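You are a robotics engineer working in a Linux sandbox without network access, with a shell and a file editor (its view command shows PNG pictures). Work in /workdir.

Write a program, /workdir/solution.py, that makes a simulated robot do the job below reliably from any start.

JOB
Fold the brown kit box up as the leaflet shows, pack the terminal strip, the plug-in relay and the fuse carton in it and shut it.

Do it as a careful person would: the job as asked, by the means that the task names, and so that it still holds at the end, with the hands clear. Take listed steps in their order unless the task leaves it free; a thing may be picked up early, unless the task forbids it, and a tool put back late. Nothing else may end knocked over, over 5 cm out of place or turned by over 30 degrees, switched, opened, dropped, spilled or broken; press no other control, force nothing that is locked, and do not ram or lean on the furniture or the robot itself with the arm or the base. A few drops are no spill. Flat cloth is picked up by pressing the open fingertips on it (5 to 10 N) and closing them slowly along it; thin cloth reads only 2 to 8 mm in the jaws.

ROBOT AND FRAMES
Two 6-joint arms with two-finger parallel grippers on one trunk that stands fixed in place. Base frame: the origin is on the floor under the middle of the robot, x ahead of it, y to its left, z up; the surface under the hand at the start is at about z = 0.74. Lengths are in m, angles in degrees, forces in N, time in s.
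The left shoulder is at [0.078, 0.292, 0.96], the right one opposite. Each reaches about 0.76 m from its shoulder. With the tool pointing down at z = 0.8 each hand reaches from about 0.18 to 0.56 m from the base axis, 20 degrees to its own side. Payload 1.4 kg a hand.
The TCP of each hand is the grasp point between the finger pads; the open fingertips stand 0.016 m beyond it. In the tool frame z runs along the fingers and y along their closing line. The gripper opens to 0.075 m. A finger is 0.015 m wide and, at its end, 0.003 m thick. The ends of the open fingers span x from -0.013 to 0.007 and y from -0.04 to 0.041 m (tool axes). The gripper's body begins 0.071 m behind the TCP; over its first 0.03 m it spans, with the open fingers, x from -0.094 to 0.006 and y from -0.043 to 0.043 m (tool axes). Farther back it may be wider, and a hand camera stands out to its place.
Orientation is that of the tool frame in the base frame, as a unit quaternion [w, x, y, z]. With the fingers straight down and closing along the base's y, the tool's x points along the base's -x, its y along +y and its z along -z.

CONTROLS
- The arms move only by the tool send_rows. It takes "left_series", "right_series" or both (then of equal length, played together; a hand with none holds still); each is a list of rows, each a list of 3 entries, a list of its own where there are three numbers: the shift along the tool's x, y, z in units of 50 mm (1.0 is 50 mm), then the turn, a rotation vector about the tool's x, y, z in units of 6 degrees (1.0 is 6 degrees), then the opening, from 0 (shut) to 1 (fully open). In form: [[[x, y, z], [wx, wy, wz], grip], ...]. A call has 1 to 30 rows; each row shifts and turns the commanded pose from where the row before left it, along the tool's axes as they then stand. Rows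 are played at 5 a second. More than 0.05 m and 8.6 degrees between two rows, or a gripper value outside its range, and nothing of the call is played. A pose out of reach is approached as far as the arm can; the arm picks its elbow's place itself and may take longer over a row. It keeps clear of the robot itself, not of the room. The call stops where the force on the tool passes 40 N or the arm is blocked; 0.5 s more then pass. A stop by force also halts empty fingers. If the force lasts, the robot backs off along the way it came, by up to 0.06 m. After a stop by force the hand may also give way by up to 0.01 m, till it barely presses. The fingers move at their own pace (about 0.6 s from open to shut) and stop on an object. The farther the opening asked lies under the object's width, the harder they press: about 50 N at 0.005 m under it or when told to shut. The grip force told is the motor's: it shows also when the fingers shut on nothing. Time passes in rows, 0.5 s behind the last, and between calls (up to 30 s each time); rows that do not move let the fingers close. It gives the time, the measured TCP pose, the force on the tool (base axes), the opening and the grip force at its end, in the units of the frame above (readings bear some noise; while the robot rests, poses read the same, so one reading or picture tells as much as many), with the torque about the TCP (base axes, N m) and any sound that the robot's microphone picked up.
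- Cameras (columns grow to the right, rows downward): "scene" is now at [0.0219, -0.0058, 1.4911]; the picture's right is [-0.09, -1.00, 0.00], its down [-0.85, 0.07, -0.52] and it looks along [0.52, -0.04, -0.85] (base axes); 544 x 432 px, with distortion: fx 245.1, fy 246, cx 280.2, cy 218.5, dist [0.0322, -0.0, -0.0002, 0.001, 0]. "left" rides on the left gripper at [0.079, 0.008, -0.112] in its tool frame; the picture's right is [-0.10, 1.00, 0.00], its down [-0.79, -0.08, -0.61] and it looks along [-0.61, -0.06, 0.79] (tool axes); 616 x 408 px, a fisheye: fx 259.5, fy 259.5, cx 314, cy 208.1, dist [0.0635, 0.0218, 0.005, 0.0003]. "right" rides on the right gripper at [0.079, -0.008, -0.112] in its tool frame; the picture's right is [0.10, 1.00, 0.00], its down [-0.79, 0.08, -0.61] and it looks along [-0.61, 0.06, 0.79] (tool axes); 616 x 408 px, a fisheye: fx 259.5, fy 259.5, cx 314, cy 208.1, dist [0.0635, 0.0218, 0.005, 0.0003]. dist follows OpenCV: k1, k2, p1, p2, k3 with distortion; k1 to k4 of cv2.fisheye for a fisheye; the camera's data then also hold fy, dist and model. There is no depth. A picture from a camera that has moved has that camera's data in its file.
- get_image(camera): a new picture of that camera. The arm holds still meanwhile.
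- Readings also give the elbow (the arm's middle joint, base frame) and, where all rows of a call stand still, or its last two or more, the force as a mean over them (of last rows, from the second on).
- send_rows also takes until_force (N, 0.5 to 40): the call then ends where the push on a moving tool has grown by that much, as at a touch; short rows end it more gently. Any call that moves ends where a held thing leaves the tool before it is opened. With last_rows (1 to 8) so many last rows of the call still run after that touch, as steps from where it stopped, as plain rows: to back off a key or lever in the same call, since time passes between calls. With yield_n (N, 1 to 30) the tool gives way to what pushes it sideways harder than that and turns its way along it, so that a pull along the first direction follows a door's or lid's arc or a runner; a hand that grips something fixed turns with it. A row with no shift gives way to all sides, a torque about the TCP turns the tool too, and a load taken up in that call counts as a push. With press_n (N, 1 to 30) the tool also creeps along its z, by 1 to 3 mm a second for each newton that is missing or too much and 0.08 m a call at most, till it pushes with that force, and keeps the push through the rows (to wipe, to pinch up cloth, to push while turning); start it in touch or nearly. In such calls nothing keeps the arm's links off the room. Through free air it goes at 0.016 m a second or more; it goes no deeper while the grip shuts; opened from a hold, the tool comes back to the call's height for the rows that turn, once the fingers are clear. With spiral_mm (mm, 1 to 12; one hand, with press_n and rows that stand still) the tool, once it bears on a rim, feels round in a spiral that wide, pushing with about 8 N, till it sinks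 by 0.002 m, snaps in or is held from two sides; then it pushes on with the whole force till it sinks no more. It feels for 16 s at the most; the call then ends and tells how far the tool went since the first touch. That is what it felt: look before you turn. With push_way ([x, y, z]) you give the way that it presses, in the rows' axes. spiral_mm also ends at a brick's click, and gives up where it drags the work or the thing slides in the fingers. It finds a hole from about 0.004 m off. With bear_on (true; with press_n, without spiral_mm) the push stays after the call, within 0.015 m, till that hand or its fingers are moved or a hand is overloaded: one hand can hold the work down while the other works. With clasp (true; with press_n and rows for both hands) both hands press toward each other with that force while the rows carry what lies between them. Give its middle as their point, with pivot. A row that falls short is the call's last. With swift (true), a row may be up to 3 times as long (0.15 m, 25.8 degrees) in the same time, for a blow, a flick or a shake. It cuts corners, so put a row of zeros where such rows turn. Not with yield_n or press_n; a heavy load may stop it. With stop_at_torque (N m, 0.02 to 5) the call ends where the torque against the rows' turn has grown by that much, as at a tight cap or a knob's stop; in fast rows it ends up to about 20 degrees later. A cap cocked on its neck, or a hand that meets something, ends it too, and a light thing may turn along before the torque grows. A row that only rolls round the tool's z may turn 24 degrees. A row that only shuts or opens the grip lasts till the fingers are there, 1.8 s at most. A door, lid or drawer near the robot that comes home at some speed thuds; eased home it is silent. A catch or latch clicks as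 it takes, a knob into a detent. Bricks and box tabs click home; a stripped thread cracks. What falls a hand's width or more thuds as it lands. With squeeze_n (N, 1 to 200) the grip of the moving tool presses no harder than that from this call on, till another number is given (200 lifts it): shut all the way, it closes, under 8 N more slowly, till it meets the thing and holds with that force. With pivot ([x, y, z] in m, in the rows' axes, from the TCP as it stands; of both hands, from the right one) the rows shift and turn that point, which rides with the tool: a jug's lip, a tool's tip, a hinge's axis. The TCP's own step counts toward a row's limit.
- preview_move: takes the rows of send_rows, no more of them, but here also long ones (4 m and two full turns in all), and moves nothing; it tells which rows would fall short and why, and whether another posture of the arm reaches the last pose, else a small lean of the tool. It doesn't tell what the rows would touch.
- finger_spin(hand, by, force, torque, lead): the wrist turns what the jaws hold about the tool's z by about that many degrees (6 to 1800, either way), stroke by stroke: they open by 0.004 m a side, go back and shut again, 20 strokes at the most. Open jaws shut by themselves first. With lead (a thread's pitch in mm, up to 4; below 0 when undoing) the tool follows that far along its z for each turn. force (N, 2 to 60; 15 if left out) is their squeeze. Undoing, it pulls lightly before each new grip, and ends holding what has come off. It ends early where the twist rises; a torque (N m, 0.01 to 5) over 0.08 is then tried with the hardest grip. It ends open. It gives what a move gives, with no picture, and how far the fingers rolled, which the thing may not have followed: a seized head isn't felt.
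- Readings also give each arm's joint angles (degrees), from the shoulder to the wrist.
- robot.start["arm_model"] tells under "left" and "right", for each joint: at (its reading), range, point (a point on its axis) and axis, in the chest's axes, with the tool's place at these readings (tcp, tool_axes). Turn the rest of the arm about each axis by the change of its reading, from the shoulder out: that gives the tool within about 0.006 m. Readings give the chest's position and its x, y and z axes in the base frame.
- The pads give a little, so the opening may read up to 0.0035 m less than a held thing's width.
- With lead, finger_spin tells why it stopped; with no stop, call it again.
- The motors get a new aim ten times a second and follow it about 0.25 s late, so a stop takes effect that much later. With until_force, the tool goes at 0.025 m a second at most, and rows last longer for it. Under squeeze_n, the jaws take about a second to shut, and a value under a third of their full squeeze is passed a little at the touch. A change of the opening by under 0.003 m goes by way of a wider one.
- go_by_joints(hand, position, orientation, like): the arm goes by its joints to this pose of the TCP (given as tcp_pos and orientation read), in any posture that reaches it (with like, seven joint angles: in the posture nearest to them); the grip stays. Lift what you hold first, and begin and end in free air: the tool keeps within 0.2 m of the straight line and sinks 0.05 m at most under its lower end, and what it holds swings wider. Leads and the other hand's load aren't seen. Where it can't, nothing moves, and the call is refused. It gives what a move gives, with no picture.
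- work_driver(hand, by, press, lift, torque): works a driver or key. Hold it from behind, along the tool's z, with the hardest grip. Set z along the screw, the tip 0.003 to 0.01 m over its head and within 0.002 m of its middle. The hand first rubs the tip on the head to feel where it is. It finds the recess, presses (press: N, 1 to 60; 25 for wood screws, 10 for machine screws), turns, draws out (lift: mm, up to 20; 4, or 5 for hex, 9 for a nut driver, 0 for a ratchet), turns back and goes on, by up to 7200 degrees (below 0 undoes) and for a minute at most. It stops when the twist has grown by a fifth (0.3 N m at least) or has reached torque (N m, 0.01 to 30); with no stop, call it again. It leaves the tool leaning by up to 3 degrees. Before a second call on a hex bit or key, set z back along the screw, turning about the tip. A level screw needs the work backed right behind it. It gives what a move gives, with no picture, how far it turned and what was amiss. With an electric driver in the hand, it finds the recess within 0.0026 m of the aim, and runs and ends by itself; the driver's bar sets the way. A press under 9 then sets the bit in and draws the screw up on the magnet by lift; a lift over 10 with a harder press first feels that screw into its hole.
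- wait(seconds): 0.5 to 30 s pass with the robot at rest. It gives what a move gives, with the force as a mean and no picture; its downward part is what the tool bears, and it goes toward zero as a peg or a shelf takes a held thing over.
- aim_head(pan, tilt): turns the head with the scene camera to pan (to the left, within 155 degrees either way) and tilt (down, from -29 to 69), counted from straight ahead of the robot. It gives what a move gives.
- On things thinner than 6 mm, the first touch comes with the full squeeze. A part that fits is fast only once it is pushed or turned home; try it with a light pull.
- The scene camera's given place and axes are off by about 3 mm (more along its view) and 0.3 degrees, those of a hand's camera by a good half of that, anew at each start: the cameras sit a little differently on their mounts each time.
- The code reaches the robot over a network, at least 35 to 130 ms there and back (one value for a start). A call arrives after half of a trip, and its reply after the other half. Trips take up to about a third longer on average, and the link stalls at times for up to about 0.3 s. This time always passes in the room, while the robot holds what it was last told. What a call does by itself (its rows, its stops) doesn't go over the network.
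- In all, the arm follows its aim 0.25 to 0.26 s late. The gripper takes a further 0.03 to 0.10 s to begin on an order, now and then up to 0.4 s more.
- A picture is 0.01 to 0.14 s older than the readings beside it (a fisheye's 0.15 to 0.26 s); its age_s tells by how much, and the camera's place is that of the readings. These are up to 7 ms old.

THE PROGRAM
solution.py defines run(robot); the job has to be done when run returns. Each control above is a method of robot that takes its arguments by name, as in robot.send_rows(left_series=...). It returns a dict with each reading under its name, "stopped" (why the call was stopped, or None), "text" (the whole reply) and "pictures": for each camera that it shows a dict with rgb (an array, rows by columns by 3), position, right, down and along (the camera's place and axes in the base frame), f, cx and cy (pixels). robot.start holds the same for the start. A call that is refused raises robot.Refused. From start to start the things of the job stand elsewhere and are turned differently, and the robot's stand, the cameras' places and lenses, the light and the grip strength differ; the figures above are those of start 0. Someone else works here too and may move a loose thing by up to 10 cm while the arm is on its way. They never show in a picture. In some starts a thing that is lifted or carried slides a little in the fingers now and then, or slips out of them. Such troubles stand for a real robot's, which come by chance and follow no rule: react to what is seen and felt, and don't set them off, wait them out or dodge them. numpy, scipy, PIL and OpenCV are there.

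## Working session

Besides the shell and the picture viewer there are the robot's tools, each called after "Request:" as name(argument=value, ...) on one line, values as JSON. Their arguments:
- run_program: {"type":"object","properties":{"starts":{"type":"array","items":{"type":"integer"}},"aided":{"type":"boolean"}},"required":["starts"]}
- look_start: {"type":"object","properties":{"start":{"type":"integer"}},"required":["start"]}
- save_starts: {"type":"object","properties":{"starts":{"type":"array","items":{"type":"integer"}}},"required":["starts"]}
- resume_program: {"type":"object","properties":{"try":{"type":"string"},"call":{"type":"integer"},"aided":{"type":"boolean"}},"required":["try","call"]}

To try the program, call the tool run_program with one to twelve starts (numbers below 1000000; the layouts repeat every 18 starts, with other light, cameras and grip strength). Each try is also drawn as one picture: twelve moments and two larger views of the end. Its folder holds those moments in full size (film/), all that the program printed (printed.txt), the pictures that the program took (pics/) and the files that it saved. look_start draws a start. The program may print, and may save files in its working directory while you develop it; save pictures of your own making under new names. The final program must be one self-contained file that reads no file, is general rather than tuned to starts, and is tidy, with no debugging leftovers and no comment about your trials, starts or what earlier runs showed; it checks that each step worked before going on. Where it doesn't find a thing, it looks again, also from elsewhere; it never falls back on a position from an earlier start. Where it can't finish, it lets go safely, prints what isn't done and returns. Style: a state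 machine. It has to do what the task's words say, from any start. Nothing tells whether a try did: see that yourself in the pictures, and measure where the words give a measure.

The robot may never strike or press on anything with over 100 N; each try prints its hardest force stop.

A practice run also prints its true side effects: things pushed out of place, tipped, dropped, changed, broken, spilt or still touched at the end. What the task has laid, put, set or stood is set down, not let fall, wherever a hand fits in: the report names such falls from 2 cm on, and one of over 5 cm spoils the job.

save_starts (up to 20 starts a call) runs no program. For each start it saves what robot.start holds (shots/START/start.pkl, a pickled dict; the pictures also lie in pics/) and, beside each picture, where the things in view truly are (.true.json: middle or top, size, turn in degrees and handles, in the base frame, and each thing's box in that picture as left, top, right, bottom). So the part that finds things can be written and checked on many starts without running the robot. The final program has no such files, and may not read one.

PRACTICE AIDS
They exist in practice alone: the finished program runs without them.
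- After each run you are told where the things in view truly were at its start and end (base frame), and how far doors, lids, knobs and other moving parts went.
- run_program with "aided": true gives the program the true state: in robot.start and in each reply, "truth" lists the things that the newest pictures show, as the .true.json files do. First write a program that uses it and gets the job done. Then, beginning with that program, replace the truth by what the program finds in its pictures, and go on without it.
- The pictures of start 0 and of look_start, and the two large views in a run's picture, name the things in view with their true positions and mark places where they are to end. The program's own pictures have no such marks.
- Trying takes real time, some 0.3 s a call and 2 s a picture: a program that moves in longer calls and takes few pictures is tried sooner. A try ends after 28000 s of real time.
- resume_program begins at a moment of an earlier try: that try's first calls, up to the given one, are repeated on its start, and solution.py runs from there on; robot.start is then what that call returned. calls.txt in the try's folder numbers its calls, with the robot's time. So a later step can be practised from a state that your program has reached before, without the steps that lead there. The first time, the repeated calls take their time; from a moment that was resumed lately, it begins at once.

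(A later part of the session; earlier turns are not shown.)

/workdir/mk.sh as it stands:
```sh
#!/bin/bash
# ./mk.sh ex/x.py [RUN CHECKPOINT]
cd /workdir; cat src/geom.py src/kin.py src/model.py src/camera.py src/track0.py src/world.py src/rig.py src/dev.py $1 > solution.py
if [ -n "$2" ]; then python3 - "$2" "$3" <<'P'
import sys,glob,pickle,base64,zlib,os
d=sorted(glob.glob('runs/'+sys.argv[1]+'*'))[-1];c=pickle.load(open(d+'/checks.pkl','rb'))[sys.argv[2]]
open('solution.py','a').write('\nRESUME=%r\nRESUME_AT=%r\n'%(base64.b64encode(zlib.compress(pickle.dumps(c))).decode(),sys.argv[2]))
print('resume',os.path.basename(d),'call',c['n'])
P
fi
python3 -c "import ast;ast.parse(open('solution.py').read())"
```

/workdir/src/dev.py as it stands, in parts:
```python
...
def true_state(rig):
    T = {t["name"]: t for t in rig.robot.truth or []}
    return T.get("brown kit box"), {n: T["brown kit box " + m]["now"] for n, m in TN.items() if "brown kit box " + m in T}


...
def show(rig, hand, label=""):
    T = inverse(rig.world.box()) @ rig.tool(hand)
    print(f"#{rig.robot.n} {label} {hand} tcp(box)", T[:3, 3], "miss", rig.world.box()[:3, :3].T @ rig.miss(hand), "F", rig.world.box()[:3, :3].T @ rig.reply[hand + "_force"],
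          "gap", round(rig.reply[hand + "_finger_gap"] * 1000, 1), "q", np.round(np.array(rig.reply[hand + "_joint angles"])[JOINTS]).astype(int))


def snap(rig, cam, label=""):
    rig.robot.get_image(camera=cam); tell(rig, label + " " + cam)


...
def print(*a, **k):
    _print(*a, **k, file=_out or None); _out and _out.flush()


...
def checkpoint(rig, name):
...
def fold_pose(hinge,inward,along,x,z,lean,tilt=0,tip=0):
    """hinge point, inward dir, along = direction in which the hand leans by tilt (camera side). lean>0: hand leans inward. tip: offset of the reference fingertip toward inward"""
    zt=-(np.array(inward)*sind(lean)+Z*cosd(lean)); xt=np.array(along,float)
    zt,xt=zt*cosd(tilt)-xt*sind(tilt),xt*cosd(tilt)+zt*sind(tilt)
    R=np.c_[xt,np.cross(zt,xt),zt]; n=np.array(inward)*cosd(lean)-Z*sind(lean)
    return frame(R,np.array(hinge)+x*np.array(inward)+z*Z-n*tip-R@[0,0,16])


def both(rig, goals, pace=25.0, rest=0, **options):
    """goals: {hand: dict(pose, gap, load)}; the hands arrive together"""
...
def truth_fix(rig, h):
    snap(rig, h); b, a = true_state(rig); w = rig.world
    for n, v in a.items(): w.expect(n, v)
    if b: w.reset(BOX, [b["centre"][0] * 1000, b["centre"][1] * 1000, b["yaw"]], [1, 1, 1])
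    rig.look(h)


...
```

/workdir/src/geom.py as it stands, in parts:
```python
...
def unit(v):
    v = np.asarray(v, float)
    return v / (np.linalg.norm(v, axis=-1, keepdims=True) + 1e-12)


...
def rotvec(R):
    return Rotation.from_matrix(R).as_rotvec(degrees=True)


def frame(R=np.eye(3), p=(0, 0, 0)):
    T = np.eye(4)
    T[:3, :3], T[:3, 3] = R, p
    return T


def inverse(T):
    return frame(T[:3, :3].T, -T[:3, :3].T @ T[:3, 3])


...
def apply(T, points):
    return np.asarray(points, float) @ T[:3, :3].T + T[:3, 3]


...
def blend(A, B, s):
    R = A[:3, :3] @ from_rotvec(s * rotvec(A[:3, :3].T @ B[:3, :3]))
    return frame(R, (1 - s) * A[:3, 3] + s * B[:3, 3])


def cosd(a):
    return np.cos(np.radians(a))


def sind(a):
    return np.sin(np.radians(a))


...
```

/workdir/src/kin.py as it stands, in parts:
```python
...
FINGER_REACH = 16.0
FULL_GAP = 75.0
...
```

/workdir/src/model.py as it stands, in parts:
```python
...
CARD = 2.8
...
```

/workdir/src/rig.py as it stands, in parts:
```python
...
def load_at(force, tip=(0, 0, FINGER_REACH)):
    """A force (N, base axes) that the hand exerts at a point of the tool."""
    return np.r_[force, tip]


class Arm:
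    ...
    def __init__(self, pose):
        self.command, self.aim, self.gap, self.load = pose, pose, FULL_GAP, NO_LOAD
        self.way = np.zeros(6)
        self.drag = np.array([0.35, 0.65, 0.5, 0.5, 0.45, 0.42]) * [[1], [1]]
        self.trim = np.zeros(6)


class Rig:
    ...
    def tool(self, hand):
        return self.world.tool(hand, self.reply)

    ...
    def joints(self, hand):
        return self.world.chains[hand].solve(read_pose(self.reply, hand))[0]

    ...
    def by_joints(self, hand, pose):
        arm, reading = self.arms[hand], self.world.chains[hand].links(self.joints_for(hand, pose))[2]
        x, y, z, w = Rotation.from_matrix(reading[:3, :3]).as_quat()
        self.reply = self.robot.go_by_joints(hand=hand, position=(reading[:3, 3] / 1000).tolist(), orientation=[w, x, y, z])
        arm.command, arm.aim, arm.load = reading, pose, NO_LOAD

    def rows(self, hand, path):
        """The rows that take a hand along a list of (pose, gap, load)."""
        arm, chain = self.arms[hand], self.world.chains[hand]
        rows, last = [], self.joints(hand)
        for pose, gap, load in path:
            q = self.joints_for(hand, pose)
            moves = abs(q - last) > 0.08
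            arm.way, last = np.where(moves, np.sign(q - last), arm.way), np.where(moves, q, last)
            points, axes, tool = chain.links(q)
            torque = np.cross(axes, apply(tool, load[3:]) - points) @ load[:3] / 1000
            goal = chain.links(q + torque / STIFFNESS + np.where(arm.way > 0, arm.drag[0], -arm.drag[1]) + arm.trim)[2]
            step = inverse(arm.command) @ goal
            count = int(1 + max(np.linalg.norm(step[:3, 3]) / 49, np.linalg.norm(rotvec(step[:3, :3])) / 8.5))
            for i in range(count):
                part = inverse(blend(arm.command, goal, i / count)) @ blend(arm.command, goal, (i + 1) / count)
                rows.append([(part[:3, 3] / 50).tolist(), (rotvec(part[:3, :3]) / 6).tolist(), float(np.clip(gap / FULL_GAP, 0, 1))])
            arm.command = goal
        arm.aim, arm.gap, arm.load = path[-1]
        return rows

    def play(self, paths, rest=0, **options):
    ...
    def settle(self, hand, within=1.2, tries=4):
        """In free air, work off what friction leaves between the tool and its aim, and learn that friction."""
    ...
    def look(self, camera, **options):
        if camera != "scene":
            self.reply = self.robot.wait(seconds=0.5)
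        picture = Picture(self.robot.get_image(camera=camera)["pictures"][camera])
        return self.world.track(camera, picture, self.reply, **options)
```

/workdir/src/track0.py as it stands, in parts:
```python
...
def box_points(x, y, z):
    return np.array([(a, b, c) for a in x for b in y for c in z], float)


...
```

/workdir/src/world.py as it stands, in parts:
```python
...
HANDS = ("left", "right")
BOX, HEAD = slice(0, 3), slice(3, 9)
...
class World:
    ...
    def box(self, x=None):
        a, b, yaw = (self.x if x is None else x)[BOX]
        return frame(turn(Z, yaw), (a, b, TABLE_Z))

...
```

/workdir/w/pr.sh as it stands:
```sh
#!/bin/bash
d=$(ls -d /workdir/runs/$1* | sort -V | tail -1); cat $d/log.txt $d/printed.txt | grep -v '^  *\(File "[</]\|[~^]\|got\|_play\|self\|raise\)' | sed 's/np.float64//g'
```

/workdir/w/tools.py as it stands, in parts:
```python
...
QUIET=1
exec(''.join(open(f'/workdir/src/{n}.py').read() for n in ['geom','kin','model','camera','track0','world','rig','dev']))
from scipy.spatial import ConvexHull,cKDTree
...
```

```bash
cd /workdir; w/pr.sh | cut -c1-200
```

```text
((1.0), 175) [ 375.    73.3 -178.6]
((1.0), 205) [392.8  57.8 177.5]
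#20 dragged truth ([0.393, 0.057, 0.742], 177.0, 0) {}
((1.0), 176) [392.5  58.1 177.6]
((0.9954128440366973), 218) [397.8  53.3 178.6]
#34 dragged truth ([0.398, 0.053, 0.742], 178.0, 0) {}
== checkpoint station at call 34
((1.0), 127) [397.7  54.  178.8]
((1.0), 90) [397.3  54.  178.9]
#45  truth ([0.398, 0.053, 0.742], 178.0, 0) {}
((1.0), 90) [397.5  54.1 178.9]
#51  truth ([0.398, 0.053, 0.742], 178.0, 0) {}
== checkpoint above at call 56
#57  left tcp(box) [150.2  27.3  17.2] miss [-2.2  1.2  0.1] F [ 2.1 -1.4  5.9] gap 0.0 q [ 52  31 119  20  73 -26]
#57  right tcp(box) [-130.1   72.7   20.1] miss [-18.4 -11.1  -3.1] F [-0.2 -0.   5.1] gap 0.0 q [ 31  82  19  69  77 -56]
#58  left tcp(box) [139.4  27.5  17.8] miss [ 2.8  0.9 -0.5] F [ 3.4 -1.   1.7] gap 0.0 q [ 51  32 117  20  74 -27]
#58  right tcp(box) [-126.8   71.7   20.4] miss [-15.8 -10.1  -3.4] F [0.1 1.1 2.9] gap 0.0 q [ 32  82  18  70  77 -56]
#60  left truth ([0.398, 0.052, 0.742], 178.0, 0) {}
#61  left tcp(box) [120.8  35.8  27.1] miss [22.4 -7.8 -2.9] F [-1.2  2.7 -0.8] gap 0.0 q [ 52  30 118  17  78 -26]
#61  right tcp(box) [-117.1   68.    21.5] miss [-25.2  -6.7   2.6] F [-2.8 -2.  -0.2] gap 0.0 q [ 32  81  20  70  77 -55]
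#62  left truth ([0.397, 0.054, 0.742], 178.0, 0) {}
#63  left tcp(box) [117.9  36.   35.2] miss [23.6 -7.9 -4.2] F [-1.3  1.5 -0.4] gap 0.0 q [ 52  28 119  16  80 -26]
#63  right tcp(box) [-105.2   71.5   22.6] miss [-35.6 -10.2   8.5] F [-2.5  0.4 -0.7] gap 0.0 q [ 32  81  22  72  76 -55]
#64  scene truth ([0.396, 0.054, 0.742], 178.0, 0) {}
#65  left tcp(box) [112.3  31.2  48.8] miss [22.2 -4.4 -4.9] F [-0.6  2.7 -0.7] gap 0.0 q [ 51  22 125   9  80 -28]
#65  right tcp(box) [-105.2   65.    29.9] miss [-28.1  -2.4  14.2] F [-3.8 -2.4 -1. ] gap 0.0 q [ 31  80  21  73  71 -55]
#66  left truth ([0.396, 0.054, 0.742], 178.0, 0) {}
#67  left tcp(box) [98.  29.4 54.9] miss [21.  -3.7 -8.1] F [0.3 2.3 0. ] gap 0.0 q [ 51  18 134  -4  82 -30]
#67  right tcp(box) [-90.6  65.4  36.5] miss [-26.5  -1.5  10.7] F [-6.8 -3.4 -1.2] gap 0.0 q [ 30  69  42  62  65 -55]
#68  left truth ([0.396, 0.054, 0.742], 178.0, 0) {}
#69  left tcp(box) [83.8 29.1 57.8] miss [ 17.   -3.4 -10.3] F [ 0.5 -0.3  2.8] gap 0.0 q [ 53  18 138 -14  90 -32]
#69  right tcp(box) [-67.4  71.1  37.8] miss [-30.9  -7.5  10.4] F [-1.5 -0.2 -0.2] gap 0.0 q [ 31  67  46  64  64 -55]
#70  left truth ([0.396, 0.054, 0.742], 178.0, 0) {}
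#71  left tcp(box) [78.  23.5 48.9] miss [10.4  2.5 -4.6] F [-0.3 -0.4  1.4] gap 0.0 q [ 54  20 141 -23  96 -35]
#71  right tcp(box) [-52.4  73.5  33.2] miss [-32.8 -10.   12. ] F [ 1.6  0.4 -1.1] gap 0.0 q [ 31  66  50  64  62 -54]
#72  left truth ([0.396, 0.054, 0.742], 178.0, 0) {}
#73  left tcp(box) [67.2 19.3 42.2] miss [14.3  6.9 -2.9] F [ 1.4 -2.9  0.9] gap 0.0 q [ 53  22 141 -24  96 -36]
#73  right tcp(box) [-39.4  74.3  21.5] miss [-39.  -11.   18.6] F [-3.8 -1.6  0.8] gap 0.0 q [ 32  66  54  61  62 -53]
#74  left truth ([0.396, 0.054, 0.741], 178.0, 0) {}
#76  scene truth ([0.396, 0.054, 0.741], 178.0, 0) {}
#80  scene truth ([0.396, 0.054, 0.741], 178.0, 0) {}
== checkpoint sides at call 80
```

```bash
cd /workdir; cat > ex/e9.py <<'E'
@guarded
def run(rig,w):
    role={'left':(1,-Y),'right':(-1,Y)}
    U,L,V=91.4,48,55
    def P(h,x,z,lean,tilt=15):
        s,cs=role[h]
        R=fold_pose((0,0,0),-s*X,cs,0,0,lean,tilt if s>0 else 32)[:3,:3]
        C=box_points((-5,5),(-3,3),(16,))@R.T
        return w.box()@frame(R,np.array([s*U,V,0])+cs*12-s*X*(x-(C@(-s*X)).max())+Z*(z-C[:,2].min())-Y*C[:,1].mean())
    def G(x,z,leans,fx=0,fz=0,tilt=15):
        return {h:dict(pose=P(h,x,z,l,tilt),gap=0,load=load_at(w.box()[:3,:3]@(-role[h][0]*X*fx+Z*fz))) for h,l in zip(HANDS,leans)}
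    rig.by_joints('left',P('left',-L-8,90,4)); rig.by_joints('right',P('right',-L-8,90,6))
    both(rig,G(-L-8,25,(4,6)))
    for h in HANDS: rig.settle(h); print(rig.look(h),w.x[BOX])
    both(rig,G(-L-6,6,(4,6)),pace=8)
    for h in HANDS: rig.settle(h); show(rig,h)
    checkpoint(rig,'above')
    both(rig,G(-L-6,0,(4,6),0,-2),pace=3)
    for h in HANDS: show(rig,h)
    both(rig,G(-L,0,(4,6),1.5,-1),pace=2)
    for h in HANDS: show(rig,h); snap(rig,h)
    both(rig,G(-L,0,(4,6),3,-.5),pace=2)
    for x,z,ln,lf,fx,fz,tilt in [(-47.3,7,4,6,3,0,15),(-45,14,2,5,3,0,15),(-37,27,-3,3,3,0,20),(-20,30,-12,0,3,0,25),(0,31,-22,-3,3,0,25),(14,28,-30,-5,3,-1,25),(21,23,-30,-5,4.5,-3,25)]:
        both(rig,G(x,z,(ln,lf),fx,fz,tilt),pace=4)
        for h in HANDS: show(rig,h)
        snap(rig,'scene')
        if z==14 and true_state(rig)[1].get(('side',-1),0)<5: return
    rig.robot.wait(seconds=20); snap(rig,'scene')
    both(rig,G(5,31,(-25,-5),2,0,25),pace=5); both(rig,G(-25,33,(-10,0),0,0,25),pace=5); both(rig,G(-30,90,(-10,0),0,0,25)); snap(rig,'scene')
    checkpoint(rig,'sides')
E
./mk.sh ex/e9.py 025 station
```

```text
resume 025_start1 call 34
```

Request:
resume_program(try="025_start1", call=34, aided=true)

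```text
start 1: the program ran to its end; ended at 53 s after 21 calls; force stops 0; side effects: kit box right side is still touched; kit box left side is still touched; picture: runs/026_start1/film.png
truly, at the start (base frame, m): brown kit box middle [0.376, 0.073, 0.741], turned -179.0 degrees; terminal strip middle [0.473, 0.29, 0.75], turned 171.0 degrees; brown kit box inside top [0.376, 0.071, 0.743], turned -179.0 degrees; plug-in relay middle [0.428, 0.355, 0.75], turned -50.0 degrees; fuse carton middle [0.4, -0.413, 0.75], turned -79.0 degrees; brown kit box right back ear middle [0.263, -0.035, 0.741], turned to 0.0 degrees (shut 90.0, open 0.0); brown kit box right lid wing middle [0.275, -0.139, 0.741], turned to 0.0 degrees (shut 90.0, open 0.0); brown kit box back wall middle [0.378, -0.033, 0.741], turned to -0.0 degrees (shut 90.0, open 0.0); brown kit box lid middle [0.38, -0.134, 0.741], turned to 0.0 degrees (shut 90.0, open 0.0); brown kit box right side middle [0.26, 0.07, 0.741], turned to 0.0 degrees (shut 90.0, open 0.0); brown kit box lid flap middle [0.382, -0.23, 0.741], turned to 0.0 degrees (shut 90.0, open 0.0); brown kit box left lid wing middle [0.486, -0.134, 0.741], turned to 0.0 degrees (shut 90.0, open 0.0); brown kit box left back ear middle [0.493, -0.03, 0.741], turned to 0.0 degrees (shut 90.0, open 0.0); brown kit box right front ear middle [0.258, 0.178, 0.741], turned to -0.0 degrees (shut 90.0, open 0.0); brown kit box left side middle [0.491, 0.075, 0.741], turned to 0.0 degrees (shut 90.0, open 0.0); brown kit box front wall middle [0.373, 0.178, 0.741], turned to -0.0 degrees (shut 90.0, open 0.0)
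truly, at the end (base frame, m): brown kit box middle [0.397, 0.052, 0.751], turned 178.0 degrees; brown kit box inside top [0.396, 0.05, 0.752], turned 178.0 degrees; fuse carton middle [0.4, -0.413, 0.75], turned -79.0 degrees; brown kit box left back ear middle [0.509, -0.057, 0.75], turned to 0.0 degrees (shut 90.0, open 0.0); brown kit box right side middle [0.281, 0.056, 0.752], turned to -0.0 degrees (shut 90.0, open 0.0); brown kit box right back ear middle [0.278, -0.05, 0.752], turned to 0.0 degrees (shut 90.0, open 0.0); brown kit box left side middle [0.512, 0.048, 0.75], turned to 0.0 degrees (shut 90.0, open 0.0); brown kit box left lid wing middle [0.495, -0.161, 0.747], turned to 0.1 degrees (shut 90.0, open 0.0); brown kit box back wall middle [0.393, -0.054, 0.75], turned to -1.2 degrees (shut 90.0, open 0.0); brown kit box right front ear middle [0.285, 0.163, 0.752], turned to 0.0 degrees (shut 90.0, open 0.0); leaflet middle [0.673, 0.026, 0.873], turned -86.0 degrees; brown kit box right lid wing middle [0.284, -0.154, 0.749], turned to 0.2 degrees (shut 90.0, open 0.0); brown kit box left front ear middle [0.515, 0.156, 0.75], turned to 0.0 degrees (shut 90.0, open 0.0); brown kit box lid middle [0.39, -0.154, 0.748], turned to -0.3 degrees (shut 90.0, open 0.0); brown kit box front wall middle [0.4, 0.158, 0.751], turned to -0.0 degrees (shut 90.0, open 0.0); brown kit box wall top middle [0.401, 0.185, 0.751], turned to 0.2 degrees (shut 90.0, open 0.0)
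truly, parts that move: brown kit box right back ear turns from 90 (shut) to 0 (open) degrees: 0 at the start, 0 to 0 on the way, 0 at the end; brown kit box right lid wing turns from 90 (shut) to 0 (open) degrees: 0 at the start, 0 to 0.2 on the way, 0.2 at the end; brown kit box back wall turns from 90 (shut) to 0 (open) degrees: -0 at the start, -1.2 to -0 on the way, -1.2 at the end; brown kit box lid turns from 90 (shut) to 0 (open) degrees: 0 at the start, -0.3 to 0 on the way, -0.3 at the end; brown kit box right side turns from 90 (shut) to 0 (open) degrees: 0 at the start, 0 to 0 on the way, -0 at the end; brown kit box lid flap turns from 90 (shut) to 0 (open) degrees: 0 at the start, 0 to 0.1 on the way, 0.1 at the end; brown kit box left lid wing turns from 90 (shut) to 0 (open) degrees: 0 at the start, 0 to 0.1 on the way, 0.1 at the end; brown kit box left back ear turns from 90 (shut) to 0 (open) degrees: 0 at the start, 0 to 0 on the way, 0 at the end
```

```bash
cd /workdir; w/pr.sh | cut -c1-200
```

```text
((1.0), 94) [397.1  53.6 178.6]
((1.0), 97) [397.   53.5 178.6]
#46  left tcp(box) [147.   38.3  22.8] miss [0.4 0.5 0.1] F [1.5 0.3 1.4] gap 0.0 q [ 55  30 119  19  75 -33]
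#46  right tcp(box) [-147.4   75.6   23. ] miss [ 0.2 -0.  -0.6] F [1.5 1.1 1.2] gap 0.0 q [ 26  61  64  32  64 -59]
== checkpoint above at call 46
#47  left tcp(box) [150.5  36.9  17.5] miss [-3.3  2.1 -0.6] F [-0.6 -0.8  6.7] gap 0.0 q [ 55  31 120  18  75 -34]
#47  right tcp(box) [-145.1   77.8   16.5] miss [-2.2 -2.4  0. ] F [-0.2  0.9  4.4] gap 0.0 q [ 26  62  64  32  65 -59]
#48  left tcp(box) [139.2  36.5  18.3] miss [ 2.2  2.5 -1.3] F [ 1.7 -0.5  1.3] gap 0.0 q [ 54  31 118  19  75 -35]
#49  left truth ([0.398, 0.053, 0.742], 178.0, 0) {}
#49  right tcp(box) [-142.7   76.7   18.1] miss [ 1.5 -1.2 -1.7] F [-6.6 -1.8  0.3] gap 0.0 q [ 26  61  66  31  65 -59]
#50  right truth ([0.398, 0.053, 0.742], 178.0, 0) {}
#52  left tcp(box) [138.9  36.5  22.1] miss [1.9 2.6 1.9] F [ 2.6 -1.  -3.3] gap 0.0 q [ 54  31 118  20  76 -34]
#52  right tcp(box) [-134.9   76.8   18.5] miss [-5.9 -1.4  5. ] F [-5.  -1.  -1.3] gap 0.0 q [ 27  60  67  31  65 -58]
#53  scene truth ([0.397, 0.053, 0.743], 178.0, 1) {}
#54  left tcp(box) [138.8  37.   29.2] miss [0.2 2.  1.7] F [ 1.5  1.5 -0.9] gap 0.0 q [ 55  29 118  20  77 -34]
#54  right tcp(box) [-134.6   77.9   26.9] miss [-4.1 -2.6  3.6] F [-2.4  0.5 -1.6] gap 0.0 q [ 27  60  65  34  64 -58]
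#55  scene truth ([0.397, 0.052, 0.751], 178.0, 0) {'back': -1.2}
```

```bash
cd /workdir; cat > src/bench.py <<'E'
# ---------------------------------------------------------------- poses and paths at the box

TIP_HALF = np.array([5.0, 3.0])


class Bench:
    """Hand paths in work coordinates: a toward the robot, v toward the lid, z up, from the middle of the box's floor."""

    def __init__(self, rig):
        self.rig, self.world = rig, rig.world
        self.near = 1 if self.world.box()[0, 0] < 0 else -1
        self.fore, self.aft = HANDS[::self.near]
        self.mirror = np.array([self.near, 1, 1])

    def key(self, hand, tip, lean=(0, 0), camera=0, gap=0.0, finger=0, force=(0, 0, 0)):
        """A pose, gap and load. The hand leans toward +a and toward its own side; its camera is turned from its own side toward +a.
        `tip` is the middle of the fingertips at their lowest; with `finger`, it is the tip on the +a (or the other hand's) side (1) or opposite (-1)."""
        own = -1 if hand == self.fore else 1
        z = -unit(self.mirror * [np.tan(np.radians(lean[0])), own * np.tan(np.radians(lean[1])), 1])
        c = self.mirror * [sind(camera), own * cosd(camera), 0]
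        y = unit(np.cross(z, c))
        R = np.c_[np.cross(y, z), y, z]
        side = finger * np.sign(y @ (self.mirror * [cosd(camera), -own * sind(camera), 0]))
        point = np.array([0, side * gap / 2, FINGER_REACH])
        box = self.world.box()
        place = self.mirror * tip + Z * (abs(R[2, :2]) @ TIP_HALF) - R @ point
        return box @ frame(R, place), gap, load_at(box[:3, :3] @ (self.mirror * force), point)

    def path(self, hand, keys, pace):
        arm = self.rig.arms[hand]
        last, path = (arm.aim, arm.gap, arm.load), []
        for pose, gap, load in keys:
            far = np.linalg.norm(apply(pose, load[3:]) - apply(last[0], load[3:])) / pace
            turned = np.linalg.norm(rotvec(last[0][:3, :3].T @ pose[:3, :3])) / min(7.0, 2 + pace / 2)
            count = int(np.ceil(max(far, turned, np.linalg.norm(load[:3] - last[2][:3]) / 6, 0.5)))
            for s in np.arange(1, count + 1) / count:
                path.append((blend(last[0], pose, s), last[1] + s * (gap - last[1]), last[2] + s * (load - last[2])))
            last = (pose, gap, load)
        return path

    def go(self, hand, *keys, pace=30.0, **options):
        self.rig.play({hand: self.path(hand, keys, pace)}, **options)

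    def go_both(self, keys, pace=30.0, **options):
        self.rig.play({hand: self.path(hand, keys[hand], pace) for hand in keys}, **options)
E
python3 - <<'E'
s=open('src/rig.py').read()
s=s.replace("""            step = inverse(arm.command) @ goal
""","""            arm.jaws = gap if abs(gap - arm.jaws) > 3.2 or gap in (0, FULL_GAP) else arm.jaws
            step = inverse(arm.command) @ goal
""").replace("float(np.clip(gap / FULL_GAP, 0, 1))","float(arm.jaws / FULL_GAP)").replace("        self.way = np.zeros(6)\n","        self.jaws, self.way = FULL_GAP, np.zeros(6)\n")
open('src/rig.py','w').write(s)
s=open('src/dev.py').read()
s+='''

def where(b, h, label=""):
    rig = b.rig; B = rig.world.box(); tip = rig.arms[h].load[3:]
    at = apply(inverse(B) @ rig.tool(h), tip) * b.mirror; aim = apply(inverse(B) @ rig.arms[h].aim, tip) * b.mirror
    print(f"#{rig.robot.n} {label} {h} tip", at, "off", at - aim, "gap", round(rig.gap(h), 1), "q", np.round(rig.joints(h)).astype(int))
'''
open('src/dev.py','w').write(s)
E
sed -i 's#src/rig.py src/dev.py#src/rig.py src/bench.py src/dev.py#' mk.sh; sed -i "s/'rig','dev'/'rig','bench','dev'/" w/tools.py
cat > ex/e11.py <<'E'
def pin(b,h,p,lean,N=15,side=(0,0),camera=0):
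    K=lambda z,f=(0,0,0): b.key(h,(*p,z),lean,camera,force=f)
    b.go(h,K(70),K(10)); b.go(h,K(2),K(CARD,(*side,-N)),pace=4); where(b,h,'pin')
    return K
def raise_wall(b,s,U,L,V,hold,name):
    rig=b.rig; w=b.world
    h,o=(b.fore,b.aft) if s>0 else (b.aft,b.fore)
    dv=-35 if s>0 else 35
    tilt=20 if s>0 else 32
    k=L/48
    def K(x,z,ln,fx=0,fz=0,tilt=tilt): return b.key(h,(s*(U-x*k+3),V+dv,z*k),(-ln*s,tilt),force=(-s*fx,0,fz))
    l0=4 if s>0 else 6
    b.go(h,K(-L/k-8,75,l0)); Kp=pin(b,o,(-s*45,V-dv),(-s*(0 if s>0 else 15),30),side=(s*1.5,0))
    b.go(h,K(-56,25,l0)); rig.settle(h); print(rig.look(h),w.x[BOX])
    b.go(h,K(-55,6,l0),pace=8); rig.settle(h); where(b,h,'above')
    b.go(h,K(-55,0,l0,0,-1.5),K(-48,0,l0,1.5,-1),K(-48,0,l0,3.5,0),pace=2.5); where(b,h,'edge')
    ls=(4,2,-3,-12,-22,-30,-30) if s>0 else (6,5,3,0,-3,-5,-5)
    keys=[K(x,z,ln,fx,fz) for (x,z,fx,fz),ln in zip([(-47.3,7,3.5,.7),(-45,14,3.5,.7),(-37,27,3,.5),(-20,30,2.5,0),(0,31,3,0),(14,28,3,-1),(21,23,4,-3)],ls)]
    for i,j in ((0,2),(2,4),(4,7)):
        b.go(h,*keys[i:j],pace=4); where(b,h); snap(rig,h)
    rig.robot.wait(seconds=hold); snap(rig,h)
    b.go(h,K(5,31,ls[4],2),K(-25,33,ls[3]),pace=8); b.go(h,K(-30,90,ls[3])); b.go(o,Kp(CARD),Kp(90)); truth_fix(rig,h)
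@guarded
def run(rig,w):
    b=Bench(rig)
    raise_wall(b,-1,91.4,48,10,20,'far'); checkpoint(rig,'far')
    raise_wall(b,1,91.4,48,10,20,'near'); checkpoint(rig,'sides')
E
./mk.sh ex/e11.py 025 station
```

```text
resume 025_start1 call 34
```

Request:
resume_program(try="025_start1", call=34, aided=true)

```text
start 1: the program ran to its end; ended at 137 s after 54 calls; force stops 0; side effects: none; picture: runs/027_start1/film.png
truly, at the start (base frame, m): brown kit box middle [0.376, 0.073, 0.741], turned -179.0 degrees; terminal strip middle [0.473, 0.29, 0.75], turned 171.0 degrees; brown kit box inside top [0.376, 0.071, 0.743], turned -179.0 degrees; plug-in relay middle [0.428, 0.355, 0.75], turned -50.0 degrees; fuse carton middle [0.4, -0.413, 0.75], turned -79.0 degrees; brown kit box right back ear middle [0.263, -0.035, 0.741], turned to 0.0 degrees (shut 90.0, open 0.0); brown kit box right lid wing middle [0.275, -0.139, 0.741], turned to 0.0 degrees (shut 90.0, open 0.0); brown kit box back wall middle [0.378, -0.033, 0.741], turned to -0.0 degrees (shut 90.0, open 0.0); brown kit box lid middle [0.38, -0.134, 0.741], turned to 0.0 degrees (shut 90.0, open 0.0); brown kit box right side middle [0.26, 0.07, 0.741], turned to 0.0 degrees (shut 90.0, open 0.0); brown kit box lid flap middle [0.382, -0.23, 0.741], turned to 0.0 degrees (shut 90.0, open 0.0); brown kit box left lid wing middle [0.486, -0.134, 0.741], turned to 0.0 degrees (shut 90.0, open 0.0); brown kit box left back ear middle [0.493, -0.03, 0.741], turned to 0.0 degrees (shut 90.0, open 0.0); brown kit box right front ear middle [0.258, 0.178, 0.741], turned to -0.0 degrees (shut 90.0, open 0.0); brown kit box left side middle [0.491, 0.075, 0.741], turned to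 0.0 degrees (shut 90.0, open 0.0); brown kit box front wall middle [0.373, 0.178, 0.741], turned to -0.0 degrees (shut 90.0, open 0.0)
truly, at the end (base frame, m): brown kit box middle [0.398, 0.053, 0.741], turned 178.0 degrees; terminal strip middle [0.473, 0.29, 0.75], turned 171.0 degrees; brown kit box inside top [0.398, 0.051, 0.743], turned 178.0 degrees; plug-in relay middle [0.428, 0.355, 0.75], turned -50.0 degrees; fuse carton middle [0.4, -0.413, 0.75], turned -79.0 degrees; brown kit box right side middle [0.282, 0.056, 0.742], turned to 0.0 degrees (shut 90.0, open 0.0); brown kit box back wall middle [0.395, -0.053, 0.742], turned to 0.0 degrees (shut 90.0, open 0.0); brown kit box right front ear middle [0.286, 0.163, 0.742], turned to 0.0 degrees (shut 90.0, open 0.0); brown kit box left back ear middle [0.51, -0.056, 0.742], turned to 0.0 degrees (shut 90.0, open 0.0); brown kit box left side middle [0.514, 0.049, 0.742], turned to 0.5 degrees (shut 90.0, open 0.0); brown kit box right back ear middle [0.279, -0.049, 0.742], turned to 0.1 degrees (shut 90.0, open 0.0); brown kit box front wall middle [0.401, 0.158, 0.742], turned to 0.0 degrees (shut 90.0, open 0.0); brown kit box lid middle [0.392, -0.154, 0.742], turned to -0.0 degrees (shut 90.0, open 0.0); brown kit box wall top middle [0.402, 0.186, 0.742], turned to 0.2 degrees (shut 90.0, open 0.0); brown kit box left lid wing middle [0.497, -0.16, 0.742], turned to 0.1 degrees (shut 90.0, open 0.0); brown kit box left front ear middle [0.517, 0.156, 0.742], turned to 0.0 degrees (shut 90.0, open 0.0)
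truly, parts that move: brown kit box right back ear turns from 90 (shut) to 0 (open) degrees: 0 at the start, 0 to 0.1 on the way, 0.1 at the end; brown kit box right lid wing turns from 90 (shut) to 0 (open) degrees: 0 at the start, 0 to 0.2 on the way, 0.2 at the end; brown kit box back wall turns from 90 (shut) to 0 (open) degrees: -0 at the start, -0 to 0.1 on the way, 0 at the end; brown kit box lid turns from 90 (shut) to 0 (open) degrees: 0 at the start, -0.1 to 0 on the way, -0 at the end; brown kit box right side turns from 90 (shut) to 0 (open) degrees: 0 at the start, 0 to 0 on the way, 0 at the end; brown kit box lid flap turns from 90 (shut) to 0 (open) degrees: 0 at the start, 0 to 0.1 on the way, 0.1 at the end; brown kit box left lid wing turns from 90 (shut) to 0 (open) degrees: 0 at the start, 0 to 0.1 on the way, 0.1 at the end; brown kit box left back ear turns from 90 (shut) to 0 (open) degrees: 0 at the start, 0 to 0 on the way, 0 at the end
```

```bash
cd /workdir; w/pr.sh | cut -c1-200
```

```text
#37 pin left tip [ 48.4 -28.8   4.5] off [ 3.4 -3.8 -1.4] gap 0.0 q [ 34  24 138 -11  72 -55]
((1.0), 82) [397.7  53.2 178.5]
#47 above right tip [-149.    45.     8.9] off [0.4 0.  0. ] gap 0.0 q [ 28  64  57  35  65 -57]
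#48 edge right tip [-140.    44.5    3.8] off [ 2.4 -0.5  0.9] gap 0.0 q [ 29  63  61  33  65 -56]
#49  right tip [-135.2   44.8   11.5] off [ 4.2 -0.2 -5.4] gap 0.0 q [ 29  63  60  35  65 -56]
#50  right truth ([0.398, 0.053, 0.741], 178.0, 0) {}
#51  right tip [-91.8  47.6  23.1] off [22.6  2.6 -9.5] gap 0.0 q [ 30  60  62  43  61 -54]
#52  right truth ([0.398, 0.053, 0.741], 178.0, 0) {}
#53  right tip [-34.4  54.3   8. ] off [ 39.    9.3 -17.9] gap 0.0 q [ 32  57  71  44  59 -51]
#54  right truth ([0.398, 0.053, 0.741], 178.0, 0) {}
#56  right truth ([0.398, 0.053, 0.741], 178.0, 0) {}
#60  right truth ([0.398, 0.053, 0.741], 178.0, 0) {}
== checkpoint far at call 62
#65 pin right tip [-39.3  47.2   2.3] off [ 5.7  2.2 -3. ] gap 0.0 q [ 34  49  88  24  66 -49]
((1.0), 69) [397.1  52.5 178.6]
#73 above left tip [148.8 -25.4   8.6] off [-0.6 -0.4  0.7] gap 0.0 q [ 45  20 136  11  70 -43]
#74 edge left tip [138.3 -25.8   4.1] off [-4.1 -0.8  2.2] gap 0.0 q [ 43  22 134  11  71 -44]
#75  left tip [112.7 -15.7  23.8] off [-26.7   9.3   8. ] gap 0.0 q [ 44  18 135   8  74 -44]
#76  left truth ([0.398, 0.053, 0.741], 178.0, 0) {}
#77  left tip [ 96.8 -19.2  40.4] off [-17.6   5.8   8.1] gap 0.0 q [ 47  12 140   0  84 -45]
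#78  left truth ([0.398, 0.053, 0.741], 178.0, 0) {}
#79  left tip [ 63.2 -27.6  29.9] off [-10.2  -2.6   4.1] gap 0.0 q [ 50  18 147 -21  98 -48]
#80  left truth ([0.398, 0.053, 0.741], 178.0, 0) {}
#82  left truth ([0.398, 0.053, 0.741], 178.0, 0) {}
#86  left truth ([0.398, 0.053, 0.741], 178.0, 0) {}
== checkpoint sides at call 88
```

```bash
cd /workdir; cat > ex/e11.py <<'E'
def pin(b,h,p,lean,N=15,side=(0,0),camera=0):
    K=lambda z,f=(0,0,0): b.key(h,(*p,z),lean,camera,force=f)
    b.go(h,K(70),K(10)); b.go(h,K(2),K(CARD,(*side,-N)),pace=4); where(b,h,'pin')
    return K
def raise_wall(b,s,U,L,V,hold,name):
    rig=b.rig; w=b.world
    h,o=(b.fore,b.aft) if s>0 else (b.aft,b.fore)
    dv=-40 if s>0 else 40
    tilt=20 if s>0 else 25
    k=L/48
    def K(x,z,ln,gap,fx=0,fz=0,tilt=tilt): return b.key(h,(s*(U-x*k),V+dv,z*k),(-ln*s,tilt),gap=gap,finger=s,force=(-s*fx,0,fz))
    l0=-4
    b.go(h,K(-56,75,l0,75)); Kp=pin(b,o,(-s*50,V-dv),(-s*(0 if s>0 else 15),30),side=(s*1.5,0))
    b.go(h,K(-56,25,l0,75)); rig.settle(h); print(rig.look(h),w.x[BOX])
    b.go(h,K(-55,6,l0,75),pace=8); rig.settle(h); where(b,h,'above')
    b.go(h,K(-55,0,l0,75,0,-2),K(-48,0,l0,75,1.5,-1.5),K(-48,0,l0,75,4,-.5),pace=2.5); where(b,h,'edge')
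    ls=(-4,-4,-8,-15,-22,-25,-25) if s>0 else (-4,-4,-4,-4,-4,-5,-5)
    keys=[K(x,z,ln,g,fx,fz) for (x,z,g,fx,fz),ln in zip([(-47.3,7,75,4,.7),(-45,14,75,3.5,.7),(-37,27,65,3,.5),(-20,30,50,2.5,0),(0,31,35,3,0),(14,28,30,3,-1),(21,23,30,4,-3)],ls)]
    for i,j in ((0,2),(2,4),(4,7)):
        b.go(h,*keys[i:j],pace=4); where(b,h); snap(rig,h)
        if true_state(rig)[1].get(name,0)<3: break
    else: rig.robot.wait(seconds=hold); snap(rig,h)
    b.go(h,K(5,31,ls[4],35,2),K(-25,33,ls[3],60),pace=8); b.go(h,K(-30,90,ls[3],60)); b.go(o,Kp(CARD),Kp(90)); truth_fix(rig,h)
@guarded
def run(rig,w):
    b=Bench(rig)
    raise_wall(b,-1,91.4,48,10,20,('side',-1)); checkpoint(rig,'far')
    raise_wall(b,1,91.4,48,10,20,('side',1)); checkpoint(rig,'sides')
E
./mk.sh ex/e11.py 025 station
```

```text
resume 025_start1 call 34
```

Request:
resume_program(try="025_start1", call=34, aided=true)

```text
start 1: the program ran to its end; ended at 85 s after 43 calls; force stops 0; side effects: none; picture: runs/028_start1/film.png
truly, at the start (base frame, m): brown kit box middle [0.376, 0.073, 0.741], turned -179.0 degrees; terminal strip middle [0.473, 0.29, 0.75], turned 171.0 degrees; brown kit box inside top [0.376, 0.071, 0.743], turned -179.0 degrees; plug-in relay middle [0.428, 0.355, 0.75], turned -50.0 degrees; fuse carton middle [0.4, -0.413, 0.75], turned -79.0 degrees; brown kit box right back ear middle [0.263, -0.035, 0.741], turned to 0.0 degrees (shut 90.0, open 0.0); brown kit box right lid wing middle [0.275, -0.139, 0.741], turned to 0.0 degrees (shut 90.0, open 0.0); brown kit box back wall middle [0.378, -0.033, 0.741], turned to -0.0 degrees (shut 90.0, open 0.0); brown kit box lid middle [0.38, -0.134, 0.741], turned to 0.0 degrees (shut 90.0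, open 0.0); brown kit box right side middle [0.26, 0.07, 0.741], turned to 0.0 degrees (shut 90.0, open 0.0); brown kit box lid flap middle [0.382, -0.23, 0.741], turned to 0.0 degrees (shut 90.0, open 0.0); brown kit box left lid wing middle [0.486, -0.134, 0.741], turned to 0.0 degrees (shut 90.0, open 0.0); brown kit box left back ear middle [0.493, -0.03, 0.741], turned to 0.0 degrees (shut 90.0, open 0.0); brown kit box right front ear middle [0.258, 0.178, 0.741], turned to -0.0 degrees (shut 90.0, open 0.0); brown kit box left side middle [0.491, 0.075, 0.741], turned to 0.0 degrees (shut 90.0, open 0.0); brown kit box front wall middle [0.373, 0.178, 0.741], turned to -0.0 degrees (shut 90.0, open 0.0)
truly, at the end (base frame, m): brown kit box middle [0.398, 0.051, 0.741], turned 178.0 degrees; terminal strip middle [0.473, 0.29, 0.75], turned 171.0 degrees; brown kit box inside top [0.398, 0.05, 0.743], turned 178.0 degrees; fuse carton middle [0.4, -0.413, 0.75], turned -79.0 degrees; brown kit box right side middle [0.283, 0.056, 0.742], turned to 0.7 degrees (shut 90.0, open 0.0); brown kit box back wall middle [0.394, -0.054, 0.742], turned to 0.1 degrees (shut 90.0, open 0.0); brown kit box left back ear middle [0.509, -0.058, 0.742], turned to 0.0 degrees (shut 90.0, open 0.0); brown kit box left side middle [0.514, 0.047, 0.742], turned to 0.8 degrees (shut 90.0, open 0.0); brown kit box right front ear middle [0.287, 0.163, 0.742], turned to 0.0 degrees (shut 90.0, open 0.0); brown kit box front wall middle [0.403, 0.157, 0.742], turned to 0.1 degrees (shut 90.0, open 0.0); brown kit box wall top middle [0.404, 0.184, 0.742], turned to 0.2 degrees (shut 90.0, open 0.0); brown kit box right back ear middle [0.279, -0.049, 0.742], turned to 0.1 degrees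 (shut 90.0, open 0.0); brown kit box lid middle [0.39, -0.155, 0.742], turned to -0.1 degrees (shut 90.0, open 0.0); brown kit box left lid wing middle [0.495, -0.162, 0.742], turned to 0.1 degrees (shut 90.0, open 0.0); brown kit box inner wall middle [0.405, 0.211, 0.742], turned to -0.0 degrees (shut 90.0, open 0.0); brown kit box left front ear middle [0.518, 0.154, 0.742], turned to 0.0 degrees (shut 90.0, open 0.0)
truly, parts that move: brown kit box right back ear turns from 90 (shut) to 0 (open) degrees: 0 at the start, 0 to 0.1 on the way, 0.1 at the end; brown kit box right lid wing turns from 90 (shut) to 0 (open) degrees: 0 at the start, 0 to 0.2 on the way, 0.2 at the end; brown kit box back wall turns from 90 (shut) to 0 (open) degrees: -0 at the start, -0 to 0.1 on the way, 0.1 at the end; brown kit box lid turns from 90 (shut) to 0 (open) degrees: 0 at the start, -0.1 to 0 on the way, -0.1 at the end; brown kit box right side turns from 90 (shut) to 0 (open) degrees: 0 at the start, 0 to 0.7 on the way, 0.7 at the end; brown kit box lid flap turns from 90 (shut) to 0 (open) degrees: 0 at the start, 0 to 0.1 on the way, 0.1 at the end; brown kit box left lid wing turns from 90 (shut) to 0 (open) degrees: 0 at the start, 0 to 0.1 on the way, 0.1 at the end; brown kit box left back ear turns from 90 (shut) to 0 (open) degrees: 0 at the start, 0 to 0 on the way, 0 at the end
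```

```bash
cd /workdir; w/pr.sh | cut -c1-200
```

```text
#37 pin left tip [ 53.7 -33.8   4.9] off [ 3.7 -3.8 -1.1] gap 0.0 q [ 34  23 140 -12  72 -55]
((1.0), 133) [397.5  53.  178.5]
#45 above right tip [-145.4   49.7    8.4] off [ 1.  -0.3  0.1] gap 75.0 q [ 30  68  47  53  67 -54]
#46 edge right tip [-133.1   49.4    4.1] off [ 6.3 -0.6  1.8] gap 75.0 q [ 31  66  52  50  66 -54]
#47  right tip [-132.    50.9    8.8] off [ 4.4  0.9 -7.5] gap 75.0 q [ 31  65  53  51  67 -54]
#48  right truth ([0.398, 0.052, 0.741], 178.0, 0) {'s-': 4.6}
#49  right tip [-89.2  52.6  23.6] off [22.2  2.6 -8.7] gap 50.1 q [ 32  60  59  52  66 -52]
#50  right truth ([0.398, 0.052, 0.741], 178.0, 0) {'s-': 0.8}
#54  right truth ([0.398, 0.051, 0.741], 178.0, 0) {'s-': 0.8}
== checkpoint far at call 56
#59 pin right tip [-43.4  53.3   3.3] off [ 6.6  3.3 -2. ] gap 0.0 q [ 33  49  88  24  66 -50]
((1.0), 140) [397.2  50.7 178.1]
#68 above left tip [147.1 -30.5   7.2] off [ 0.7 -0.5 -0.7] gap 74.8 q [ 42  21 135   6  75 -47]
#69 edge left tip [137.  -33.    3.3] off [-2.4 -3.   1.3] gap 75.0 q [ 41  22 134   6  75 -48]
#70  left tip [112.2 -21.1  24.6] off [-24.2   8.9   8.6] gap 74.8 q [ 40  19 132   7  76 -50]
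#71  left truth ([0.398, 0.051, 0.741], 178.0, 0) {'s+': 0.7, 's-': 0.8}
#75  left truth ([0.398, 0.051, 0.741], 178.0, 0) {'s+': 0.7, 's-': 0.8}
== checkpoint sides at call 77
```

```bash
cd /workdir; python3 - <<'E'
s=open('ex/e11.py').read()
s=s.replace("side=(s*1.5,0))","N=22,side=(s*3,0))")
s=s.replace("K(-55,0,l0,75,0,-2),K(-48,0,l0,75,1.5,-1.5),K(-48,0,l0,75,4,-.5),pace=2.5); where(b,h,'edge')","K(-55,0,l0,75,0,-3),pace=2.5); where(b,h,'table'); b.go(h,K(-48,0,l0,75,3,-3),K(-48,0,l0,75,6,-4),K(-48,0,l0,75,9,-4),pace=2.5); where(b,h,'edge'); snap(rig,h)")
s=s.replace("(-47.3,7,75,4,.7),(-45,14,75,3.5,.7),(-37,27,65,3,.5)","(-47.3,5,75,9,0),(-45,12,75,6,0),(-37,26,65,4,0)")
open('ex/e11.py','w').write(s)
E
./mk.sh ex/e11.py 025 station
```

```text
resume 025_start1 call 34
```

Request:
resume_program(try="025_start1", call=34, aided=true)

```text
start 1: the program ran to its end; ended at 94 s after 54 calls; force stops 0; side effects: none; picture: runs/029_start1/film.png
truly, at the start (base frame, m): brown kit box middle [0.376, 0.073, 0.741], turned -179.0 degrees; terminal strip middle [0.473, 0.29, 0.75], turned 171.0 degrees; brown kit box inside top [0.376, 0.071, 0.743], turned -179.0 degrees; plug-in relay middle [0.428, 0.355, 0.75], turned -50.0 degrees; fuse carton middle [0.4, -0.413, 0.75], turned -79.0 degrees; brown kit box right back ear middle [0.263, -0.035, 0.741], turned to 0.0 degrees (shut 90.0, open 0.0); brown kit box right lid wing middle [0.275, -0.139, 0.741], turned to 0.0 degrees (shut 90.0, open 0.0); brown kit box back wall middle [0.378, -0.033, 0.741], turned to -0.0 degrees (shut 90.0, open 0.0); brown kit box lid middle [0.38, -0.134, 0.741], turned to 0.0 degrees (shut 90.0, open 0.0); brown kit box right side middle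 [0.26, 0.07, 0.741], turned to 0.0 degrees (shut 90.0, open 0.0); brown kit box lid flap middle [0.382, -0.23, 0.741], turned to 0.0 degrees (shut 90.0, open 0.0); brown kit box left lid wing middle [0.486, -0.134, 0.741], turned to 0.0 degrees (shut 90.0, open 0.0); brown kit box left back ear middle [0.493, -0.03, 0.741], turned to 0.0 degrees (shut 90.0, open 0.0); brown kit box right front ear middle [0.258, 0.178, 0.741], turned to -0.0 degrees (shut 90.0, open 0.0); brown kit box left side middle [0.491, 0.075, 0.741], turned to 0.0 degrees (shut 90.0, open 0.0); brown kit box front wall middle [0.373, 0.178, 0.741], turned to -0.0 degrees (shut 90.0, open 0.0)
truly, at the end (base frame, m): brown kit box middle [0.396, 0.05, 0.741], turned 175.0 degrees; terminal strip middle [0.473, 0.29, 0.75], turned 171.0 degrees; brown kit box inside top [0.396, 0.049, 0.743], turned 175.0 degrees; fuse carton middle [0.4, -0.413, 0.75], turned -79.0 degrees; brown kit box right side middle [0.281, 0.06, 0.742], turned to 0.3 degrees (shut 90.0, open 0.0); brown kit box back wall middle [0.387, -0.055, 0.742], turned to 0.1 degrees (shut 90.0, open 0.0); brown kit box left back ear middle [0.502, -0.064, 0.742], turned to 0.1 degrees (shut 90.0, open 0.0); brown kit box right front ear middle [0.29, 0.167, 0.742], turned to 0.0 degrees (shut 90.0, open 0.0); brown kit box left side middle [0.511, 0.04, 0.742], turned to 0.2 degrees (shut 90.0, open 0.0); brown kit box front wall middle [0.405, 0.156, 0.742], turned to 0.1 degrees (shut 90.0, open 0.0); brown kit box right back ear middle [0.272, -0.045, 0.742], turned to 0.1 degrees (shut 90.0, open 0.0); brown kit box wall top middle [0.408, 0.183, 0.742], turned to 0.2 degrees (shut 90.0, open 0.0); brown kit box lid middle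 [0.379, -0.155, 0.742], turned to -0.1 degrees (shut 90.0, open 0.0); brown kit box left lid wing middle [0.484, -0.167, 0.742], turned to 0.1 degrees (shut 90.0, open 0.0); brown kit box inner wall middle [0.41, 0.21, 0.742], turned to -0.0 degrees (shut 90.0, open 0.0); brown kit box left front ear middle [0.52, 0.147, 0.742], turned to 0.0 degrees (shut 90.0, open 0.0)
truly, parts that move: brown kit box right back ear turns from 90 (shut) to 0 (open) degrees: 0 at the start, 0 to 0.1 on the way, 0.1 at the end; brown kit box right lid wing turns from 90 (shut) to 0 (open) degrees: 0 at the start, 0 to 0.2 on the way, 0.2 at the end; brown kit box back wall turns from 90 (shut) to 0 (open) degrees: -0 at the start, -0 to 0.1 on the way, 0.1 at the end; brown kit box lid turns from 90 (shut) to 0 (open) degrees: 0 at the start, -0.1 to 0 on the way, -0.1 at the end; brown kit box right side turns from 90 (shut) to 0 (open) degrees: 0 at the start, 0 to 6.5 on the way, 0.3 at the end; brown kit box lid flap turns from 90 (shut) to 0 (open) degrees: 0 at the start, 0 to 0.1 on the way, 0.1 at the end; brown kit box left lid wing turns from 90 (shut) to 0 (open) degrees: 0 at the start, 0 to 0.1 on the way, 0.1 at the end; brown kit box left back ear turns from 90 (shut) to 0 (open) degrees: 0 at the start, 0 to 0.1 on the way, 0.1 at the end
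```

```bash
cd /workdir; w/pr.sh | cut -c1-200
```

```text
#37 pin left tip [ 54.9 -34.5   3.2] off [ 4.9 -4.5 -2.7] gap 0.0 q [ 34  23 140 -11  72 -56]
((1.0), 132) [397.5  53.  178.5]
#48 above right tip [-146.9   50.3    9.2] off [-0.5  0.3  0.9] gap 75.0 q [ 30  68  47  52  67 -54]
#49 table right tip [-147.3   49.5    3. ] off [-0.9 -0.5  0.7] gap 75.0 q [ 30  69  47  52  67 -55]
#50 edge right tip [-129.5   48.1    2.7] off [ 9.9 -1.9  0.4] gap 75.0 q [ 31  66  52  50  66 -53]
#51  right truth ([0.399, 0.053, 0.741], 178.0, 0) {}
#52  right tip [-127.8   52.6    7.1] off [ 8.6  2.6 -7.2] gap 75.0 q [ 31  65  53  51  66 -54]
#53  right truth ([0.396, 0.052, 0.741], 177.0, 0) {'s-': 3.0}
#54  right tip [-91.8  53.8  26.5] off [19.6  3.8 -5.8] gap 49.6 q [ 32  60  59  52  66 -53]
#55  right truth ([0.395, 0.051, 0.741], 176.0, 0) {}
#59  right truth ([0.395, 0.05, 0.742], 176.0, 0) {}
== checkpoint far at call 61
#64 pin right tip [-41.9  54.1  -0.1] off [ 8.1  4.1 -5.4] gap 0.0 q [ 34  48  91  22  67 -48]
((1.0), 141) [394.2  49.6 176.1]
#75 above left tip [146.  -29.8   8.1] off [-0.4  0.2  0.2] gap 74.8 q [ 42  20 136   7  75 -49]
#76 table left tip [148.2 -32.4   2.5] off [ 1.8 -2.4  0.6] gap 74.8 q [ 42  21 136   5  75 -49]
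#77 edge left tip [135.  -35.8   2.7] off [-4.4 -5.8  0.7] gap 75.0 q [ 40  22 135   6  75 -51]
#78  left truth ([0.395, 0.05, 0.741], 176.0, 0) {}
#79  left tip [135.2 -35.3   9.1] off [-1.2 -5.3 -4.8] gap 75.0 q [ 40  21 134   8  75 -51]
#80  left truth ([0.396, 0.05, 0.741], 176.0, 0) {'s+': 6.5}
#81  left tip [ 92.8 -24.9  39.3] off [-18.6   5.1   6.9] gap 50.1 q [ 43  13 139  -1  83 -51]
#82  left truth ([0.396, 0.05, 0.741], 175.0, 0) {}
#86  left truth ([0.396, 0.05, 0.741], 175.0, 0) {}
== checkpoint sides at call 88
```

```bash
cd /workdir; ls runs/029_start1/pics/*.png | xargs -n1 basename | tr '\n' ' '; cat w/zoom.py; python3 w/zoom.py 029 130 90 500 330 1.6 2 1 2 6 7
```

```text
043_scene.png 055_right.png 063_right.png 065_right.png 068_right.png 073_right.png 075_right.png 086_left.png 095_left.png 097_left.png 100_left.png 105_left.png 107_left.png import sys,cv2,numpy as np,glob,os
# zoom.py run x0 y0 x1 y1 scale cols idx-range(list position)
d=sorted(glob.glob(f'/workdir/runs/{sys.argv[1]}*'))[-1];x0,y0,x1,y1=map(int,sys.argv[2:6]);sc=float(sys.argv[6]);cols=int(sys.argv[7])
fs=sorted(glob.glob(d+'/pics/*.png'));sel=[]
for a in sys.argv[8:]: sel+=eval('fs[%s]'%a) if ':' in a else [fs[int(a)]]
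ims=[]
for f in sel:
    im=cv2.imread(f)
    if 'scene' not in f: im=cv2.rotate(im,cv2.ROTATE_180)
    im=cv2.resize((255*(im[y0:y1,x0:x1]/255.)**.65).astype(np.uint8),None,fx=sc,fy=sc,interpolation=cv2.INTER_CUBIC)
    cv2.putText(im,os.path.basename(f)[:-4],(5,18),0,0.6,(0,255,255),2);ims.append(im)
while len(ims)%cols: ims.append(ims[0]*0)
cv2.imwrite('/workdir/w/m.png',np.vstack([np.hstack(ims[i:i+cols]) for i in range(0,len(ims),cols)]))
```

```bash
cd /workdir; python3 w/zoom.py 029 130 60 500 300 1.5 2 2 3 8 9
```

```text
(no output)
```

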